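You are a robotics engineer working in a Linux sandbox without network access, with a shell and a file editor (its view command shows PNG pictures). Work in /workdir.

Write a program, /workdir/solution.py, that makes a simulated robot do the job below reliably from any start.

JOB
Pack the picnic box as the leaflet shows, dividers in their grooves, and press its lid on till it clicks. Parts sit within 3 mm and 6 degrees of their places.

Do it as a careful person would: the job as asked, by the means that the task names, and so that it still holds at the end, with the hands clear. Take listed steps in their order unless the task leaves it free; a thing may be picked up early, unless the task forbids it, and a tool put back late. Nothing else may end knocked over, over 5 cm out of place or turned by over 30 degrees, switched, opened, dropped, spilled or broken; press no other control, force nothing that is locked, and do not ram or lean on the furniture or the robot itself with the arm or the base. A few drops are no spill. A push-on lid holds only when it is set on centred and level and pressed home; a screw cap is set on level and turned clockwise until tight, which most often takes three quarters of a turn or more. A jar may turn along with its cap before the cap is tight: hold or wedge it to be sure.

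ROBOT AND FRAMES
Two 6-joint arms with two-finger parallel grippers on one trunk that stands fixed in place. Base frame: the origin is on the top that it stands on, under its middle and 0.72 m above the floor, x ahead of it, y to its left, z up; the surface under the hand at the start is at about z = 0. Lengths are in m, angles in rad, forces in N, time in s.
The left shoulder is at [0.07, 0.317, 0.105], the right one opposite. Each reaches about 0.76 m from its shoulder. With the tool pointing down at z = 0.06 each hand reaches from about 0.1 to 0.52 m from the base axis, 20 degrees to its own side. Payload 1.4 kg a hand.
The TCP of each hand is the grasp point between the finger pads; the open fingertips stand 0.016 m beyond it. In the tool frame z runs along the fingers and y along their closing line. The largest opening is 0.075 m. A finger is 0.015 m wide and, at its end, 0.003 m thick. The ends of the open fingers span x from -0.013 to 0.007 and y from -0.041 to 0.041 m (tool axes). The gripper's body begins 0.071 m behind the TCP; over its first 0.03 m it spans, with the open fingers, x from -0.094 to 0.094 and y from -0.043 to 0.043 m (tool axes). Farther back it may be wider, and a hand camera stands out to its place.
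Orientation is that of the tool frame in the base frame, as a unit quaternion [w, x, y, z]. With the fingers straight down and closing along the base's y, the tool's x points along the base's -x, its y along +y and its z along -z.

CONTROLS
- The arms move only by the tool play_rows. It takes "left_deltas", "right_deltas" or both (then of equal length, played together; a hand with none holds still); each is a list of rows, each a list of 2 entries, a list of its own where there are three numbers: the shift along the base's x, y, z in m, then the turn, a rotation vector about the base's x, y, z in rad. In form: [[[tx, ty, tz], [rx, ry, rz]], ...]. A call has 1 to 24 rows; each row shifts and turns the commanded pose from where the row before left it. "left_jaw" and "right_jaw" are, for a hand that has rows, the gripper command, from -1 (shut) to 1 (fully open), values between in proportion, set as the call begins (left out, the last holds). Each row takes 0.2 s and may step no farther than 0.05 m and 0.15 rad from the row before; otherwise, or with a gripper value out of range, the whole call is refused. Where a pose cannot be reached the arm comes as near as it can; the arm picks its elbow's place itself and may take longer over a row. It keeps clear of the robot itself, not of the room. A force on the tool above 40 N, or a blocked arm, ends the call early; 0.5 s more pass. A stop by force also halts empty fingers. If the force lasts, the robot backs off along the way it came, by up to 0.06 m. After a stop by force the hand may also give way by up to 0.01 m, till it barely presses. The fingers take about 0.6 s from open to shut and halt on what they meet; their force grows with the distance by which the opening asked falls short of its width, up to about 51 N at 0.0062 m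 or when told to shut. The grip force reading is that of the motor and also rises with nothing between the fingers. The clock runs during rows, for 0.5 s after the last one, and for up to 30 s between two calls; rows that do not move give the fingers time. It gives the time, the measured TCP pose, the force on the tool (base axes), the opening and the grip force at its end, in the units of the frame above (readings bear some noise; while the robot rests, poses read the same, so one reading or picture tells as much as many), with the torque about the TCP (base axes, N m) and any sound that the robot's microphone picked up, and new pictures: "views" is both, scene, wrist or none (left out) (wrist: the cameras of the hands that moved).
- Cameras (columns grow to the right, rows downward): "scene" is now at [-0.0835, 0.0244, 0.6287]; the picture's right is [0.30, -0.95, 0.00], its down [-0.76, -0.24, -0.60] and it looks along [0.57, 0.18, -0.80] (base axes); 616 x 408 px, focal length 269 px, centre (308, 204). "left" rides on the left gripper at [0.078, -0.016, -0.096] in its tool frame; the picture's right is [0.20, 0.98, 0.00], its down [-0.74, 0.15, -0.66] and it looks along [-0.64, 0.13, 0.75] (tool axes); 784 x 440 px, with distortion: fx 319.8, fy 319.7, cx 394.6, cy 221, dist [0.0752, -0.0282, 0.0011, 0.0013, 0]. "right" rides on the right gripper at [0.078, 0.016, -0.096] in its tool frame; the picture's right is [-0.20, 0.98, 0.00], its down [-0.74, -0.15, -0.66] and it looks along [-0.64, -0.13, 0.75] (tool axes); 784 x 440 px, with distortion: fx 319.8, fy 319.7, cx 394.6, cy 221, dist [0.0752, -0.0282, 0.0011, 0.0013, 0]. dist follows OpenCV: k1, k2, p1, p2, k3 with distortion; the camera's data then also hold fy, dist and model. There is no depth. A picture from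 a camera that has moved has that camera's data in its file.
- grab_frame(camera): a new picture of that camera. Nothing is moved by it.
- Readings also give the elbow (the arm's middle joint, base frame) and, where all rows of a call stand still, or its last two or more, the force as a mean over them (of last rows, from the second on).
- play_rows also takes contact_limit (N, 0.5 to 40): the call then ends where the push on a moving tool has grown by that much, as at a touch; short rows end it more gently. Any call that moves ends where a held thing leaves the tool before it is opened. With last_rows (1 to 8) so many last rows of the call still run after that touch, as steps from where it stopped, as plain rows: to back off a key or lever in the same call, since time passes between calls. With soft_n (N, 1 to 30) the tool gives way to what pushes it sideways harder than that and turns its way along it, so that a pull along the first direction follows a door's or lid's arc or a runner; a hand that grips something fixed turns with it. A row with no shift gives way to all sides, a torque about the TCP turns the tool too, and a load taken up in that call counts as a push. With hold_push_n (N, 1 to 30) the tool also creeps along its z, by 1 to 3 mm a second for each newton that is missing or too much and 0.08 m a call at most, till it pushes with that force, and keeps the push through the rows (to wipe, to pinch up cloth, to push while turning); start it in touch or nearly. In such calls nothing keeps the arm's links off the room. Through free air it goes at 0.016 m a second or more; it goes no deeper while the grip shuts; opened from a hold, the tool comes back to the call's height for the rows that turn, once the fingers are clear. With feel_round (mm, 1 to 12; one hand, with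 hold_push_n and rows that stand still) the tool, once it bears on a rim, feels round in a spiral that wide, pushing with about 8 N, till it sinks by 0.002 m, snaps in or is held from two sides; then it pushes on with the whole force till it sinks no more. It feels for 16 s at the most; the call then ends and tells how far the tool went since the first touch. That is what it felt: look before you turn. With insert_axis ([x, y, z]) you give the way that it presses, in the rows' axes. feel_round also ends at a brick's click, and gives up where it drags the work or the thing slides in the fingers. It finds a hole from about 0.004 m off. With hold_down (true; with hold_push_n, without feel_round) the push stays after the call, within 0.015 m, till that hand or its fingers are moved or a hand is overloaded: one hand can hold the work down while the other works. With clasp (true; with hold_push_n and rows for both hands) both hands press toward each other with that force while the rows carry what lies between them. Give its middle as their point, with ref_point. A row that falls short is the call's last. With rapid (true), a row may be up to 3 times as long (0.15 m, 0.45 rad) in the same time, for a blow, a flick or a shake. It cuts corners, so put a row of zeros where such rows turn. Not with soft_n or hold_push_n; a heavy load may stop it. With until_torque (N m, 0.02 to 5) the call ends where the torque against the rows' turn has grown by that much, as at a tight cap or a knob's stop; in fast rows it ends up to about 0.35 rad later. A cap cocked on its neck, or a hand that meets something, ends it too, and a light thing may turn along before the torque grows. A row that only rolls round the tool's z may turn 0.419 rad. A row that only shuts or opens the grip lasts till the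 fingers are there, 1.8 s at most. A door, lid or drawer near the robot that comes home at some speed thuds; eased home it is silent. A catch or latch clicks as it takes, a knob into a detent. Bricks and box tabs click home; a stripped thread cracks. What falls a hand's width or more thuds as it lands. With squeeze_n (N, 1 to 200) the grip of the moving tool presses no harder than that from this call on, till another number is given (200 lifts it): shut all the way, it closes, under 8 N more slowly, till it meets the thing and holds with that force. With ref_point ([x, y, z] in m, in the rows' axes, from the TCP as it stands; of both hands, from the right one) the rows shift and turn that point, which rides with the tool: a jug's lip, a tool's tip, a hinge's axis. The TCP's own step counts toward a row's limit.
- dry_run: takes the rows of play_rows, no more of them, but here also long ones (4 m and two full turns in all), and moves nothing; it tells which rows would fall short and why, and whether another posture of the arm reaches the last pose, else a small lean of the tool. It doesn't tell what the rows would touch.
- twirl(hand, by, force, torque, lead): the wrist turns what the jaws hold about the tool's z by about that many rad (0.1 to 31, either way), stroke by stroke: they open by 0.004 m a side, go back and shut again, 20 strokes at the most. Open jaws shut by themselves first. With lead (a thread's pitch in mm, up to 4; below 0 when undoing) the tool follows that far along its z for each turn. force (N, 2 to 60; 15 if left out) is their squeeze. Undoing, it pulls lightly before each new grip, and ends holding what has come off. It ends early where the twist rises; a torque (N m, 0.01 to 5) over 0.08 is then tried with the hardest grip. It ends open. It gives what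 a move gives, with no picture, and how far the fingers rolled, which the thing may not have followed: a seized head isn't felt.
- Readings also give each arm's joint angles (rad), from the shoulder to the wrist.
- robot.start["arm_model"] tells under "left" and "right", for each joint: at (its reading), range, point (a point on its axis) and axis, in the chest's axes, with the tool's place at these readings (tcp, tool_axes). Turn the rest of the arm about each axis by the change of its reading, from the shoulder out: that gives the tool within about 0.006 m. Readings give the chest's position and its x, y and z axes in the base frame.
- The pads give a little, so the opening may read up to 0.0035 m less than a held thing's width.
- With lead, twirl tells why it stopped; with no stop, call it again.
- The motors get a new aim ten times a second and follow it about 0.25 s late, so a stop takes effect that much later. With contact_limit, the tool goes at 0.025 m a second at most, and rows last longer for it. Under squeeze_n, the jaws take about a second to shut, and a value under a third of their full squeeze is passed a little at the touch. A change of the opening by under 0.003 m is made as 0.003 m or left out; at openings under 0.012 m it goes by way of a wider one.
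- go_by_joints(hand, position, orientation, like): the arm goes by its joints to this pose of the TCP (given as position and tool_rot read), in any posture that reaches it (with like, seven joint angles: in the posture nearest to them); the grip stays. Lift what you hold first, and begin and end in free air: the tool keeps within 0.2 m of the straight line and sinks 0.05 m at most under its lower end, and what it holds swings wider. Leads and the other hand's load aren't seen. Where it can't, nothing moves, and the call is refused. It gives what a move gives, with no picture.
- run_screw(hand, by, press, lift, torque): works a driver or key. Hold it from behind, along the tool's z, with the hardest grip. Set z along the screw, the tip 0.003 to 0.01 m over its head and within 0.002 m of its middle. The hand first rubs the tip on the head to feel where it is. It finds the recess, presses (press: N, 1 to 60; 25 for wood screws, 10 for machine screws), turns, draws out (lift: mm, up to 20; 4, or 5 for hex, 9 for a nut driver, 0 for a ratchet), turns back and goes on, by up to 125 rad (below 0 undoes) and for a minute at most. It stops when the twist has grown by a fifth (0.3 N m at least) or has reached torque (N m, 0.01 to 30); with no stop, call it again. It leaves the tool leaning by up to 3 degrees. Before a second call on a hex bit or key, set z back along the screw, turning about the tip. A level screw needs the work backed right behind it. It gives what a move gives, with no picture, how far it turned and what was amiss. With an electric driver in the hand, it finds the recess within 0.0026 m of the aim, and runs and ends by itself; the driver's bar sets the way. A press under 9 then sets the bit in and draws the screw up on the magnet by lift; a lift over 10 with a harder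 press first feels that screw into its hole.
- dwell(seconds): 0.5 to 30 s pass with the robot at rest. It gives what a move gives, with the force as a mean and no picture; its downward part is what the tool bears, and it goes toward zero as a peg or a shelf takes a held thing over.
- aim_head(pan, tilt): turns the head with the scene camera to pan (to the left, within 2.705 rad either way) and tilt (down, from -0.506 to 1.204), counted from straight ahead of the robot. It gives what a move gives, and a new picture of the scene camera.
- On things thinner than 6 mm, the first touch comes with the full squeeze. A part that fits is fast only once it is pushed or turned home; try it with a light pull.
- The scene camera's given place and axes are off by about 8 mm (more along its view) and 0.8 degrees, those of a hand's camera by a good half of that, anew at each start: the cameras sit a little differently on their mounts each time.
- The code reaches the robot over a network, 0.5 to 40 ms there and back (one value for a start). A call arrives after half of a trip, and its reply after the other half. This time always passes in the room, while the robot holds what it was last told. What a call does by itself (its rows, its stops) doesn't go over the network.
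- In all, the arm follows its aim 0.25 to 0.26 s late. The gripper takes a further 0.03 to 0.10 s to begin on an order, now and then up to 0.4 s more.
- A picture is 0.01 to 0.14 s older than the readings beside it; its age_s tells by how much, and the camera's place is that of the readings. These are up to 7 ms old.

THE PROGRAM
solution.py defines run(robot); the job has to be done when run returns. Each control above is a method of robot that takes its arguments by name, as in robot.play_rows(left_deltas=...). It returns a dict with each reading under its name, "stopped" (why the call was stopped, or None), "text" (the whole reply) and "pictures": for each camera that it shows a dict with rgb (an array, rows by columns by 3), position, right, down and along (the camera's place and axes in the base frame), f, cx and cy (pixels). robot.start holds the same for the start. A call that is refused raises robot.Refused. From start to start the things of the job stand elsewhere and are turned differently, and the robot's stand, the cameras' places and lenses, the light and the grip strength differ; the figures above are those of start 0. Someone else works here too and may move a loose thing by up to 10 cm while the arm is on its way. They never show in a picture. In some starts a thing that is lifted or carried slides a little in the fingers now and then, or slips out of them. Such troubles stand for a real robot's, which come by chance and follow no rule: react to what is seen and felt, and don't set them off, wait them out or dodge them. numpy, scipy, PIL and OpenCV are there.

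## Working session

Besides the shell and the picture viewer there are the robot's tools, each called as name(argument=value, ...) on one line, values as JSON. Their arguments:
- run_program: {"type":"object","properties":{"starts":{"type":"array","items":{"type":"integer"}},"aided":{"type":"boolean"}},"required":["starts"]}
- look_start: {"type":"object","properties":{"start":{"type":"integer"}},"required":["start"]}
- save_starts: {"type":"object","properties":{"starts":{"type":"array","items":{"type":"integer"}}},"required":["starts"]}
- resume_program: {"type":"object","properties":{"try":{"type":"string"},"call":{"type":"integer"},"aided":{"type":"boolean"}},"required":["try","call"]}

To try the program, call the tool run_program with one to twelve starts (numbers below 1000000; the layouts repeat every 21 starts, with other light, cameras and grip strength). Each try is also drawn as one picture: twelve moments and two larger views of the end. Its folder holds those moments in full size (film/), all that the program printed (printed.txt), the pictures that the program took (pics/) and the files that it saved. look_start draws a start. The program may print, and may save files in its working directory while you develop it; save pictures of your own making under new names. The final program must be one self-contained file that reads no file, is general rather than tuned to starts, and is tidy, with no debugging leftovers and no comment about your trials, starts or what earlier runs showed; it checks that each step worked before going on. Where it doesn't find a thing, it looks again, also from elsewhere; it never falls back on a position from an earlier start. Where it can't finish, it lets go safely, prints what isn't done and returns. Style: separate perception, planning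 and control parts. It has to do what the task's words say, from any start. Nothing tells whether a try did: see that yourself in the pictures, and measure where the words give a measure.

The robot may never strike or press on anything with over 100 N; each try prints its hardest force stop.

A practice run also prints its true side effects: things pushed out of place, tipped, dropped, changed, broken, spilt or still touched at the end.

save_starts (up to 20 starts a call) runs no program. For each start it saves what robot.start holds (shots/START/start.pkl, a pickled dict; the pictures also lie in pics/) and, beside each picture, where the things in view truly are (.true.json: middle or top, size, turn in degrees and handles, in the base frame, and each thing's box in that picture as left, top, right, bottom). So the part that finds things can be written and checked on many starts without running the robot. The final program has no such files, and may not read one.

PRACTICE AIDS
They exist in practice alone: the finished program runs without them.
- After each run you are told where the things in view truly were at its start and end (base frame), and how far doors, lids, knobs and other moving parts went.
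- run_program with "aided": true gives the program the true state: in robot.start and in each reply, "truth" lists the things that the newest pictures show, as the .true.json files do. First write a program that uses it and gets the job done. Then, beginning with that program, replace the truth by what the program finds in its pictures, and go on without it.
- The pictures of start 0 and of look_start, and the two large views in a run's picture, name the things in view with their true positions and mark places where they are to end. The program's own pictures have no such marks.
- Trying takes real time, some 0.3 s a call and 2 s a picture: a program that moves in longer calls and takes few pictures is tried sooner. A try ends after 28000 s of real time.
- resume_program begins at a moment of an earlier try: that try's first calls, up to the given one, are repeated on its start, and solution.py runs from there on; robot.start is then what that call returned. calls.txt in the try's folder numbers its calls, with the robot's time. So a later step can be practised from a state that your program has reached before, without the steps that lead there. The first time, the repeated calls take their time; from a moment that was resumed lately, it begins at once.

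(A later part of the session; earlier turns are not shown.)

```bash
cd /workdir; ls; wc -l src/*.py
```

```text
__pycache__
ba0.py
build.py
col.py
dev.py
fing.py
fit0.py
lag.py
lag2.py
main.py
mont.py
pics
rd.py
rec.py
rect.py
runs
shots
snap.py
sol_rec.py
solution.py
src
start0
sub.py
t_fing.py
t_fing2.py
t_log.py
t_plan.py
t_scene.py
tune.py
v
viz.py
zm.py
zoom.py
   89 src/a_geom.py
  235 src/b_parts.py
  249 src/c_image.py
  498 src/d_scene.py
  268 src/e_plan.py
  285 src/f_control.py
 1624 total
```

```bash
cd /workdir; cat src/a_geom.py src/b_parts.py
```

```text
"""Pack the picnic box as its leaflet shows and press the lid on.

The file has five parts: geometry, the catalogue of parts, perception, planning and control.
Poses are 4 x 4 matrices, twists are (shift, turn), and lengths are in metres.
"""
import copy
import itertools
from dataclasses import dataclass

import cv2
import numpy as np
from scipy.spatial import ConvexHull
from scipy.spatial.transform import Rotation

MM = 1e-3
DEG = np.pi / 180
PRINT = False  #DEV
log = checkpoint = lambda *a: None  #DEV


# ======================================================================================
# Geometry
# ======================================================================================

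def norm(v):
    return np.sqrt((v * v).sum(-1))


def frame(rotation=np.eye(3), position=(0, 0, 0)):
    pose = np.eye(4)
    pose[:3, :3], pose[:3, 3] = rotation, position
    return pose


def shift(x=0.0, y=0.0, z=0.0):
    return frame(position=(x, y, z))


def turn(axis, angle):
    """Turn about the axis 0, 1 or 2; an array of angles gives an array of poses."""
    i, j = (axis + 1) % 3, (axis + 2) % 3
    pose = np.tile(np.eye(4), np.shape(angle) + (1, 1))
    pose[..., i, i] = pose[..., j, j] = np.cos(angle)
    pose[..., j, i], pose[..., i, j] = np.sin(angle), -np.sin(angle)
    return pose


def inverse(pose):
    return np.linalg.inv(pose)


def carry(pose, points):
    return points @ np.swapaxes(pose[..., :3, :3], -1, -2) + pose[..., None, :3, 3]


def rotvec(rotation):
    return Rotation.from_matrix(rotation).as_rotvec()


def twisted(twist):
    return frame(cv2.Rodrigues(np.array(twist[3:], float))[0], twist[:3])


def twist_of(pose):
    return np.r_[pose[:3, 3], rotvec(pose[:3, :3])]


def step_between(start, end):
    """Shift and turn, in the outer axes, that lead from one pose to the other."""
    return np.r_[end[:3, 3] - start[:3, 3], rotvec(end[:3, :3] @ start[:3, :3].T)]


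def stepped(pose, step):
    return frame(twisted(step)[:3, :3] @ pose[:3, :3], pose[:3, 3] + step[:3])


def adjoint(pose):
    rotation = pose[:3, :3]
    out = np.zeros((6, 6))
    out[:3, :3] = out[3:, 3:] = rotation
    out[:3, 3:] = np.cross(pose[:3, 3], rotation.T).T
    return out


def spread(shifts, turns):
    """Standard deviations of a twist, given in millimetres and degrees."""
    return np.r_[np.ones(3) * shifts * MM, np.ones(3) * turns * DEG]


# ======================================================================================
# Catalogue: the robot's build, the parts, and the plan on the leaflet
# ======================================================================================

class Solid:
    """A convex piece, stacked from rounded rectangles (z, half x, half y, corner[, x, y]) in mm.

    With a wall it is hollow and open at the top. Its faces across y mirror their background, and so
    show no outline, when they are seen at a sine below its gloss.
    """

    def __init__(self, paint, layers, wall=0.0, at=(0, 0), capped=False, gloss=0.0):
        self.paint, self.wall, self.capped, self.gloss = paint, wall * MM, capped, gloss
        self.layers = np.array([(*row, *at)[:6] for row in layers], float) * MM
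        angle = np.concatenate([np.linspace(k, k + 1, 9) for k in range(4)]) * np.pi / 2
        side = np.repeat([(1, 1), (-1, 1), (-1, -1), (1, -1)], 9, axis=0)
        ring = np.c_[np.cos(angle), np.sin(angle)]
        points = np.vstack([np.c_[side * (hx - r, hy - r) + ring * r + (x, y), np.full(36, z)]
                            for z, hx, hy, r, x, y in self.layers])
        hull = ConvexHull(points)
        self.points = points[hull.vertices]
        self.planes = np.unique(hull.equations.round(6), axis=0)
        self.low, self.high = points.min(0), points.max(0)
        self.centre, self.radius = (self.low + self.high) / 2, norm(self.high - self.low) / 2
        face, corner = np.nonzero(hull.neighbors > np.arange(len(hull.neighbors))[:, None])
        edges = points[hull.simplices[face[:, None], (corner[:, None] + (1, 2)) % 3]]
        sides = hull.equations[np.c_[face, hull.neighbors[face, corner]], :3]
        twist = (np.cross(sides[:, 0], sides[:, 1]) * (edges[:, 1] - edges[:, 0])).sum(1)
        sides[twist < 0] = sides[twist < 0, ::-1]
        self.edges, self.sides = edges[abs(twist) > 1e-8], sides[abs(twist) > 1e-8]
        z, hx, hy, r = layers[-1][:4]
        inset = wall - max(self.high[0] / MM - hx, 0)
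        self.mouth = Solid(paint, [(z - k, hx - inset, hy - inset, r - inset) for k in (0.5, 0.4)]) if wall else None

    def squashed(self, axis, factor):
        """A copy for the eye, scaled along an axis through the origin."""
        scale, other = np.eye(3) + (factor - 1) * np.outer(axis, axis), copy.copy(self)
        other.points, other.edges = self.points @ scale, self.edges @ scale
        other.sides = self.sides @ np.linalg.inv(scale)
        other.planes = np.c_[self.planes[:, :3] @ np.linalg.inv(scale), self.planes[:, 3]]
        other.mouth = self.mouth and self.mouth.squashed(axis, factor)
        return other

    def distance(self, points):
        """Signed distance of points from the surface."""
        z = points[..., 2]
        hx, hy, r, x, y = (np.interp(z, self.layers[:, 0], c) for c in self.layers.T[1:])
        side = _corner_distance(abs(points[..., 0] - x) - hx + r, abs(points[..., 1] - y) - hy + r) - r
        if self.wall:
            side = abs(side + self.wall / 2) - self.wall / 2
        return _corner_distance(side, np.maximum(z - self.high[2], self.low[2] - z))

    def blocks(self, eye, points, margin):
        """Which sight lines from the eye to the points pass through this piece."""
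        room = margin - self.planes[:, :3] @ eye - self.planes[:, 3]
        rate = (points - eye) @ self.planes[:, :3].T
        with np.errstate(divide="ignore", invalid="ignore"):
            reach = room / rate
        enter = np.where(rate < 0, reach, 0).max(1)
        hit = enter < np.where(rate > 0, reach, 1).min(1).clip(max=1)
        if self.wall:
            entry = eye + (points - eye) * enter[:, None]
            hit &= self.distance(entry) < 2 * margin + 0.5 * MM
        return hit


def _corner_distance(a, b):
    return np.hypot(a.clip(0), b.clip(0)) + np.maximum(a, b).clip(max=0)


def block(paint, hx, hy, low, high, corner=0.0, edge=0.0, **more):
    """A box or cylinder whose top and bottom edges are rounded by edge."""
    arc = [(edge * (1 - np.cos(a)), edge * (1 - np.sin(a))) for a in np.linspace(0, np.pi / 2, 4 if edge else 1)]
    rows = [(low + up, cut) for up, cut in arc] + [(high - up, cut) for up, cut in arc[::-1]]
    return Solid(paint, [(z, hx - cut, hy - cut, max(corner - cut, 0)) for z, cut in rows], **more)


def lathe(paint, profile, **more):
    return Solid(paint, [(z, r, r, r) for z, r in profile], **more)


@dataclass(eq=False)
class Kind:
    """A sort of thing. Its origin is the middle of its foot; a flat one is held across its y axis."""
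    name: str
    solids: list
    is_round: bool = False
    topples: tuple = ()     # angles about its y axis at which it can also rest
    bites: tuple = ()       # heights in mm at which the pads may take it, the best first
    squeeze: float = 3.2    # grip force in N

    def __post_init__(self):
        self.points = np.vstack([s.points for s in self.solids])
        self.half = self.points.max(0)[:2]
        self.height = self.points[:, 2].max()
        self.middle = np.array([0, 0, self.height / 2])
        self.radius = norm(self.points - self.middle).max()
        self.small = self.radius < 35 * MM


def divider(name, paint, half):
    layers = [(0, half, 1.4, 0), (21.2, half, 1.4, 0), (34, half - 11.9, 1.4, 0)]
    return Kind(name, [Solid(paint, layers, gloss=0.4)], bites=(22, 26), squeeze=40)


def cup(name, paint):
    return Kind(name, [lathe(paint, [(0, 18), (22.3, 23.4)], wall=1.5), lathe("floor", [(0.5, 16), (1.5, 16)])], True, bites=(14, 18))


def cake(name, paint):
    profile = [(0, 12.5), (1, 13.4), (5, 14.3), (12, 14.9), (20, 14.6), (25, 14), (28, 12.6), (30, 10.2), (31, 4)]
    return Kind(name, [lathe(paint, profile)], True, (90,), (17, 22, 24, 26))


def lid_rim():
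    """Four bars, each the hull of the skirt that goes over the box and the flange that rests on it."""
    section = [(0, 0, 1.5), (6, 0, 5.6), (8.2, 0, 5.6), (9, 1.2, 5.6)]
    bars = []
    for side in (-1, 1):
        bars.append(Solid("rim", [(z, 96.7, (b - a) / 2, 0, 0, side * (72.7 - (a + b) / 2)) for z, a, b in section]))
        bars.append(Solid("rim", [(z, (b - a) / 2, 70.9, 0, side * (98.9 - (a + b) / 2), 0) for z, a, b in section]))
    return bars


# Pieces painted "plain" or "floor" hide what lies behind them but are not fitted; "clear" ones are only obstacles.
MAT = Kind("mat", [block("mat", 400, 150, 0, 6)])
LEAFLET = Kind("leaflet", [block("paper", 209, 1, 0, 297)])
RACK = Kind("rack", [block("plain", 102, 42, 0, 12)])
CLOTH = Kind("cloth", [block("clear", 65, 65, 0, 45, 65, 20)], True)
RIBS = [(89.6, 19, 2.4, 4.5), (-89.6, 19, 2.4, 4.5), (16, 12.2, 4.5, 2.8), (16, -63.5, 4.5, 2.5)]
BOX = Kind("box", [block("yellow", 95, 69, 0, 26, 5, 1, wall=3), block("floor", 91, 65, 1, 3)]
           + [block("clear", hx, hy, 3, 25, at=(x, y)) for x, y, hx, hy in RIBS])
LID = Kind("lid", [block("yellow", 25, 8, 30.8, 49, 3.2, 3.2), *lid_rim(), block("clear", 96, 70, 9, 31)],
           bites=(40, 43), squeeze=45)
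LONG_DIVIDER, SHORT_DIVIDER = divider("long divider", "green", 91.5), divider("short divider", "orange", 41)
ROLL = Kind("roll", [block("dark", 17.9, 17.9, 0, 30, 17.9, 0.4, capped=True), lathe("rice", [(29.9, 16.9), (30, 16.9)])],
            True, (90,), (17, 21, 23, 25))
BLUE_CUP, RED_CUP = cup("blue cup", "blue"), cup("red cup", "red")
PINK_CAKE, GREEN_CAKE = cake("pink cake", "pink"), cake("green cake", "lime")
OMELETTE = Kind("omelette", [block("yellow", 9.55, 21.1, 0, 29, 5, 4.8)], False, (90,), (16, 20, 23))
BOTTLE = Kind("bottle", [lathe("dark", [(0, 9.2), (1.1, 10.3), (26, 10.3), (28, 8)]),
                         lathe("red", [(28, 6.9), (38, 6.9), (39, 6)])], True, (90,), (18, 22), 10)
TRUNK = lathe("clear", [(0, 55), (25, 55), (26, 35), (600, 35)])
FOOT = block("clear", 55, 55, 0, 140, 55)
FLOOR, CUP_FLOOR = 3 * MM, 1.5 * MM
DIVIDERS = (LONG_DIVIDER, SHORT_DIVIDER)
RACK_FLOOR = 9 * MM

# The leaflet, in its order: (part, place along and across the box in mm, turn in degrees).
PLAN = [(LONG_DIVIDER, 0, 19, 0), (SHORT_DIVIDER, 16, -24.5, 90),
        (ROLL, -63, 43.5, 0), (ROLL, -21, 43.5, 0), (ROLL, 21, 43.5, 0), (ROLL, 63, 43.5, 0),
        (BLUE_CUP, -64, -25, 0), (RED_CUP, -13, -25, 0), (PINK_CAKE, -64, -25, 0), (GREEN_CAKE, -13, -25, 0),
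        (OMELETTE, 32.3, -25, 0), (OMELETTE, 54.2, -25, 0), (BOTTLE, 79.5, -25, 0)]

# A finger's section along the tool's z, in mm: (z, back x, front x, inner y, outer y).
FINGER = np.array([(-55, -92, 10, 3.2, 30), (-47, -64, 7, 3.3, 23), (-32.4, -48, 5.7, 2.1, 16.9),
                   (-11.5, -29, 5.7, 0.7, 8), (2, -16.5, 5.7, -0.1, 5.5), (15.8, -3.2, 5.7, -0.1, 2.8)])
PALM = block("plain", 54, 68, -95, -53, at=(-41, 0))
OPEN = 75 * MM
BITE = np.array([-1.3, 0, 10.5]) * MM   # the spot on the pads that is brought to a part


def finger_solids(width):
    solids = []
    for side in (-1, 1):
        rows = [(z, (front - back) / 2, (outer - inner) / 2, 0, (front + back) / 2,
                 side * (outer + inner + width / MM) / 2) for z, back, front, inner, outer in FINGER]
        solids += [Solid("grey" if low[0] > -40 else "plain", (low, high)) for low, high in zip(rows, rows[1:])]
    return solids + [PALM]


# Hue in degrees, saturation (below 0 for cool hues) and value, as (none, full, full, none) bounds.
PAINTS = {
    "mat": (None, (-0.6, -0.45, 0.2, 0.33), (0.15, 0.25, 0.85, 1.0)),
    "paper": (None, (-0.3, -0.2, 0.25, 0.38), (0.4, 0.55, 2, 3)),
    "rice": (None, (-0.3, -0.2, 0.36, 0.5), (0.35, 0.5, 2, 3)),
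    "grey": (None, (-0.6, -0.4, 0.5, 1.0), (-1, 0, 0.33, 0.48)),
    "dark": (None, None, (-1, 0, 0.2, 0.32)),
    "yellow": ((31, 37, 58, 66), (0.5, 0.68, 2, 3), (0.12, 0.22, 2, 3)),
    "rim": ((25, 33, 60, 75), (0.12, 0.5, 2, 3), (0.2, 0.32, 2, 3)),
    "orange": ((12, 18, 29, 34), (0.62, 0.76, 2, 3), (0.15, 0.28, 2, 3)),
    "red": ((-20, -10, 12, 19), (0.5, 0.64, 2, 3), (0.1, 0.2, 2, 3)),
    "pink": ((-30, -15, 14, 23), (0.15, 0.25, 0.56, 0.68), (0.3, 0.45, 2, 3)),
    "lime": ((55, 63, 90, 105), (0.25, 0.38, 0.8, 0.95), (0.18, 0.3, 2, 3)),
    "green": ((58, 68, 125, 140), (0.35, 0.52, 2, 3), (0.06, 0.12, 0.65, 0.85)),
    "teal": ((140, 150, 180, 190), (-3, -2, -0.45, -0.3), (0.08, 0.15, 0.7, 0.9)),
    "blue": ((180, 195, 235, 250), (-3, -2, -0.28, -0.15), (0.05, 0.1, 0.55, 0.7)),
}
MAT_COLOUR = np.array([150.0, 160.0, 160.0])
HANDS = ("left", "right")
DOWN = frame(np.diag([-1.0, 1.0, -1.0]))


class Linkage:
    """The kinematics of one arm; all methods also take stacks of poses or joint angles."""

    AXES = (2, 1, 1, 1, 0, 2)
    LOW = np.array([-2.5, -1.535, 0.45, -1.535, -1.535, -2.059])
    HIGH = np.array([2.5, 2.059, 3.054, 1.535, 1.535, 2.059])
    SHOULDER, UPPER, FORE, BEND, WRIST = (0.02, 0, 0.105), 0.264, 0.2522, 0.24, 0.074
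    TOOL = DOWN @ shift(0.0446, 0, 0.166)

    def __init__(self, model):
        self.base = np.r_[model["point"][0][:2], 0.0]

    def links(self, joints):
        angles = np.moveaxis(joints - (0, 0, self.BEND, np.pi - self.BEND, 0, 0), -1, 0)
        offsets = (self.base, self.SHOULDER, (0, 0, self.UPPER), (0, 0, self.FORE), (0, 0, -self.WRIST), (0, 0, 0))
        moves = [shift(*offset) @ turn(axis, angle) for offset, axis, angle in zip(offsets, self.AXES, angles)]
        return list(itertools.accumulate(moves, np.matmul))

    def tool(self, joints):
        return self.links(joints)[-1] @ self.TOOL

    def joints(self, pose):
        wrist = pose @ inverse(self.TOOL)
        x, y, z = np.moveaxis(wrist[..., :3, 3] - self.base, -1, 0)
        swing = np.arctan2(y, x)
        rest = turn(2, -swing) @ wrist
        pitch = np.arctan2(rest[..., 0, 2], rest[..., 2, 2])
        out = np.hypot(x, y) + self.WRIST * np.sin(pitch) - self.SHOULDER[0]
        up = z + self.WRIST * np.cos(pitch) - self.SHOULDER[2]
        cosine = (out ** 2 + up ** 2 - self.UPPER ** 2 - self.FORE ** 2) / (2 * self.UPPER * self.FORE)
        bend = np.arccos(np.clip(cosine, -1, 1))
        lean = np.arctan2(out, up) - np.arctan2(self.FORE * np.sin(bend), self.UPPER + self.FORE * np.cos(bend))
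        elbow = bend + self.BEND
        return np.stack([swing, lean, elbow, np.pi + pitch - lean - elbow, -np.arcsin(rest[..., 1, 2].clip(-1, 1)),
                         np.arctan2(rest[..., 1, 0], rest[..., 1, 1])], -1)

    def slack(self, pose):
        """The least distance of a joint from its limit at this pose; below 0 when out of reach."""
        joints = self.joints(pose)
        return np.minimum(joints - self.LOW, self.HIGH - joints).min(-1)
```

```bash
cd /workdir; cat src/c_image.py
```

```text
# ======================================================================================
# Perception: pictures and outlines
# ======================================================================================

class Picture:
    """A white-balanced picture with its lens."""

    def __init__(self, data, gain):
        self.raw = data["rgb"]
        self.rgb = self.raw.astype("f4") * gain.astype("f4")
        self.focal = np.array([data["f"], data.get("fy", data["f"])])
        self.centre = np.array([data["cx"], data["cy"]])
        self.dist = np.array(data.get("dist", np.zeros(5)), float)
        self.size = np.array(self.raw.shape[1::-1])
        smooth = cv2.GaussianBlur(self.rgb, (3, 3), 0.6) / 255
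        hue, saturation, value = cv2.split(cv2.cvtColor(smooth, cv2.COLOR_RGB2HSV))
        hue[hue > 300] -= 360
        saturation[hue > 140] *= -1
        self.hsv = hue, saturation, value
        self.field = 1.15 * (self.rays(np.array([(0, 0), self.size]))[:, :2] ** 2).sum(1).max()
        self._paints = {}

    def paint(self, name):
        """How well each pixel matches the paint, from 0 to 1."""
        if name not in self._paints:
            match = np.ones(self.raw.shape[:2], "f4")
            for channel, bounds in zip(self.hsv, PAINTS[name]):
                if bounds:
                    a, b, c, d = bounds
                    match *= np.minimum((channel - a) / (b - a), (d - channel) / (d - c)).clip(0, 1)
            self._paints[name] = match
        return self._paints[name]

    def pixels(self, points):
        """Pixels of points given in the camera's frame."""
        xy = points[..., :2] / points[..., 2:].clip(1e-4)
        x, y = xy[..., 0], xy[..., 1]
        k1, k2, p1, p2, k3 = self.dist
        r2 = np.minimum(x * x + y * y, self.field)
        tangential = np.stack([2 * p1 * x * y + p2 * (r2 + 2 * x * x), p1 * (r2 + 2 * y * y) + 2 * p2 * x * y], -1)
        radial = 1 + r2 * (k1 + r2 * (k2 + r2 * k3))
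        return (xy * radial[..., None] + tangential * (r2 < self.field)[..., None]) * self.focal + self.centre

    def rays(self, pixels):
        flat = ((pixels - self.centre) / self.focal).reshape(-1, 1, 2).astype(float)
        xy = cv2.undistortPoints(flat, np.eye(3), self.dist).reshape(-1, 2)
        return np.c_[xy, np.ones(len(xy))]

    def shows(self, pixels, border=4):
        return ((pixels > border) & (pixels < self.size - 1 - border)).all(-1)


def probe(image, pixels):
    pixels = pixels.astype("f4")
    return cv2.remap(image, pixels[..., 0], pixels[..., 1], cv2.INTER_LINEAR, borderMode=cv2.BORDER_REPLICATE)


def silhouette(picture, solid, pose, spacing, near=0.02):
    """Points on a piece's outline (camera frame) and their outward normals in the picture."""
    sight = solid.edges.mean(1) + pose[:3, 3] @ pose[:3, :3]
    gloss = solid.gloss * (norm(pose[:3, 3]) < 0.35)
    seen = (solid.sides @ sight[:, :, None])[..., 0] < -gloss * norm(sight)[:, None] * abs(solid.sides[..., 1])
    ends = carry(pose, solid.edges[seen[:, 0] != seen[:, 1]])
    flipped = seen[seen[:, 0] != seen[:, 1], 1]
    ends[flipped] = ends[flipped, ::-1]
    ends = ends[ends[..., 2].max(1) > near]
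    if not len(ends):
        return np.zeros((0, 3)), np.zeros((0, 2))
    way = ends[:, ::-1] - ends
    ends = ends + way * ((near - ends[..., 2:]).clip(0) / way[..., 2:].clip(1e-9))
    flat = ends[..., :2] / ends[..., 2:]
    length = norm(flat[:, 1] - flat[:, 0]) * picture.focal[0]
    spacing = np.clip(length.sum() / 40, 1, spacing)
    order = np.argsort(np.arctan2(*(flat.mean(1) - flat.mean((0, 1))).T))
    marks = np.r_[0, np.cumsum(np.maximum(length[order] / spacing, 4 * (gloss > 0)))]
    along = np.arange(0.5, marks[-1])
    i = np.searchsorted(marks, along, "right") - 1
    a, b = ends[order[i], 0], ends[order[i], 1]
    t = ((along - marks[i]) / (marks[i + 1] - marks[i]))[:, None]
    t = t / b[:, 2:] / ((1 - t) / a[:, 2:] + t / b[:, 2:])
    points = a + (b - a) * t
    pixels = picture.pixels(points)
    tangent = picture.pixels(points + (b - a) * 1e-3) - pixels
    normals = tangent[:, ::-1] * (-1, 1) / norm(tangent)[:, None].clip(1e-12)
    keep = picture.shows(pixels)
    return points[keep], normals[keep]


def walled_outline(picture, solid, pose, spacing):
    """The outline of a hollow piece: a wall that is seen from outside shows the inner edge of its rim."""
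    def facing(points):
        local = carry(inverse(pose), points)
        excess = abs(local[:, :2]) - (solid.high[:2] - solid.high[:2].min())
        out = np.sign(local[:, :2]) * (excess / solid.high[:2].min()).clip(0) ** (1 if solid.layers[0, 3] > 0.01 else 9)
        return -((out / norm(out)[:, None]) @ pose[:3, :2].T * points).sum(1) / norm(points), local[:, 2]

    points, normals = silhouette(picture, solid, pose, spacing)
    if norm(pose[:3, 3]) > 0.35:
        return points, normals
    sine, height = facing(points)
    keep = (height > 3 * MM) | (sine > 0.45)
    rim, inward = silhouette(picture, solid.mouth, pose, spacing)
    sharp = facing(rim)[0] > 0
    return np.vstack([points[keep], rim[sharp]]), np.vstack([normals[keep], -inward[sharp]])


def hidden(points, others, margin):
    """Which points (camera frame) lie behind one of the (solid, pose) pairs."""
    covered = np.zeros(len(points), bool)
    if not others or not len(points):
        return covered
    poses = np.array([pose for _, pose in others])
    centres = carry(poses, np.array([solid.centre for solid, _ in others])[:, None])
    share = ((centres * points).sum(-1) / (points * points).sum(1)).clip(0, 1)
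    near = norm(points * share[..., None] - centres) < np.array([[solid.radius + margin] for solid, _ in others])
    for i in np.flatnonzero(near.any(1)):
        back = inverse(poses[i])
        covered[near[i]] |= others[i][0].blocks(back[:3, 3], carry(back, points[near[i]]), margin)
    return covered


class Outline:
    """The visible outline of a thing in a picture, as points fixed to the thing."""

    def __init__(self, picture, solids, pose, others, spacing=4.0):
        self.picture = picture
        found = []
        for solid in (s for s in solids if s.paint in PAINTS):
            points, normals = (walled_outline if solid.wall else silhouette)(picture, solid, pose, spacing)
            beside = points + np.c_[normals, np.zeros(len(points))] * points[:, 2:] * 2 / picture.focal[0]
            mates = [(s, pose) for s in solids if s is not solid and s.paint != "clear"]
            alike = [(s, p) for s, p in mates if s.paint in (solid.paint, "plain")]
            alike += [(s, p) for s, p in others if solid.paint == "dark" and s.paint in ("grey", "plain")]
            keep = ~hidden(points, mates, -0.3 * MM) & ~hidden(beside * 3, alike, 0.0)
            keep &= ~hidden(points * (1 - 4 * MM / norm(points))[:, None], others, 0.8 * MM)
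            if solid.capped:
                keep &= carry(inverse(pose), points)[:, 2] < solid.high[2] - 1.5 * MM
            found.append((points[keep], normals[keep], np.full(keep.sum(), solid.paint)))
        points, self.normals, self.paints = (np.concatenate(c) for c in zip(*found))
        self.points = carry(inverse(pose), points)
        self.pixels = picture.pixels(points)

    def __len__(self):
        return len(self.points)

    def paint_at(self, pixels):
        """The match of each point's own paint at pixels shaped (points, any, 2)."""
        match = np.zeros(pixels.shape[:2], "f4")
        for name in set(self.paints):
            rows = self.paints == name
            match[rows] = probe(self.picture.paint(name), pixels[rows])
        return match

    def contrast(self, offsets, gap):
        """How well the outline parts its paint from the rest when moved by each offset."""
        pixels, across = self.pixels[:, None] + offsets, self.normals[:, None] * gap
        return (self.paint_at(pixels - across) - self.paint_at(pixels + across)).mean(0)

    def slopes(self, pose):
        """How far each point moves outward, in pixels, per twist of the thing."""
        moves = np.concatenate([np.broadcast_to(np.eye(3)[:, None], (3, len(self), 3)),
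                                np.cross(np.eye(3)[:, None], self.points)])
        moved = self.picture.pixels(carry(pose, self.points + 1e-5 * moves))
        return ((moved - self.picture.pixels(carry(pose, self.points))) * self.normals).sum(-1).T / 1e-5

    def edges(self, reach):
        """The likeliest edge within reach pixels of each point: its pixel and its strength."""
        limit = np.ceil(reach.max()) + 2
        steps = np.arange(-limit, limit + 0.1, 0.5)
        lines = self.pixels[:, None] + self.normals[:, None] * steps[:, None]
        sideways = self.normals[:, None, ::-1] * (1, -1)
        colour = sum(probe(self.picture.rgb, lines + sideways * k) for k in (-1, 0, 1)) / 3
        match = self.paint_at(lines)
        change = colour[:, 2:] - colour[:, :-2]
        jump = norm(change)
        middle, steps = jump[:, 3:-3], steps[4:-4]
        peak = (middle >= jump[:, 2:-4]) & (middle > jump[:, 4:-2]) & self.picture.shows(lines[:, 4:-4], 2)
        inside = np.maximum(match[:, :-8], match[:, 2:-6])
        strength = peak * inside * (1 - 0.75 * match[:, 8:]) * (middle / 14).clip(0, 1)
        best = (strength * (1 - 0.7 * (steps / reach[:, None]) ** 2).clip(0)).argmax(1)
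        rows, window = np.arange(len(self)), np.arange(-3, 4)
        near = change[rows[:, None], best[:, None] + 3 + window]
        weight = (near * near[:, 3:4]).sum(-1)
        weight = (weight - 0.4 * weight[:, 3:4]).clip(0) + 1e-9
        offset = steps[best] + 0.5 * (weight * window).sum(1) / weight.sum(1)
        return self.pixels + self.normals * offset[:, None], strength[rows, best] * (abs(steps[best]) < reach)


@dataclass
class Match:
    """A thing's pose in the camera's frame, and what the edges alone say of its twist."""
    pose: np.ndarray
    information: np.ndarray
    pull: np.ndarray
    support: float      # share of the outline that lies on an edge
    contrast: float     # share of it that parts the thing's paint from the rest
    count: int


def slide_onto(picture, solids, pose, others, reach):
    """Move a pose across the picture to where its outline fits best; gives (pose, contrast)."""
    outline = Outline(picture, solids, pose, others, spacing=8.0)
    if len(outline) < 8:
        return pose, 0.0
    offset = np.zeros(2)
    for pitch in (max(reach / 8, 1.0), max(reach / 24, 0.5)):
        span = np.arange(-reach, reach + 0.01, pitch)
        offsets = np.stack(np.meshgrid(span, span), -1).reshape(-1, 2)
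        scores = outline.contrast(offset + offsets, max(1.2, 0.7 * pitch))
        best = np.argmax(scores * (1 - 0.1 * (norm(offsets) / reach) ** 2))
        offset, reach = offset + offsets[best], pitch
    middle = carry(pose, outline.points).mean(0)
    ray = picture.rays(picture.pixels(middle) + offset)[0]
    return shift(*(ray * norm(middle) / norm(ray) - middle)) @ pose, scores[best]


def fit(picture, solids, expected, covariance, others, start=None, rounds=6):
    """Fit an outline to the edges in a picture, given a Gaussian belief about its pose."""
    pose = expected if start is None else start
    prior = np.zeros((7, 7))
    prior[:6, :6], prior[6, 6] = np.linalg.inv(covariance + 1e-12 * np.eye(6)), 1 / 0.25 ** 2
    widest, swell, match = 60.0 if start is None else 10.0, 0.0, None
    for _ in range(rounds):
        outline = Outline(picture, solids, pose, others)
        if len(outline) < 8:
            return None
        slopes = outline.slopes(pose)
        reach = (3 * np.sqrt(((slopes @ covariance) * slopes).sum(1)) + 1.5).clip(2.5, widest)
        edges, strength = outline.edges(reach)
        slopes = np.c_[slopes, np.ones(len(outline))]
        for scale in np.geomspace(reach.mean() / 2, max(reach.mean() / 8, 0.35), 5):
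            miss = ((edges - picture.pixels(carry(pose, outline.points))) * outline.normals).sum(1) - swell
            weight = strength / (1 + (miss / scale) ** 2 / 2) ** 2 / (0.3 + scale) ** 2
            information, pull = slopes.T @ (slopes * weight[:, None]), slopes.T @ (weight * miss)
            away = np.r_[twist_of(inverse(expected) @ pose), swell]
            step = np.linalg.solve(information + prior, pull - prior @ away)
            pose, swell = pose @ twisted(step[:6]), swell + step[6]
        pull += information @ away
        share = information[:6, 6] / (information[6, 6] + prior[6, 6])
        match = Match(pose, information[:6, :6] - np.outer(share, information[6, :6]), pull[:6] - share * pull[6],
                      np.mean((abs(miss) < 1.0) & (strength > 0.1)), outline.contrast(np.zeros((1, 2)), 1.5)[0],
                      len(outline))
        match.dbg = outline, edges, strength, miss, swell  #DEV
        if reach.max() <= 2.5 and abs(slopes @ step).max() < 0.15:
            break
        widest = max(2.5, min(widest, reach.max()) / 2.2)
    return match
```

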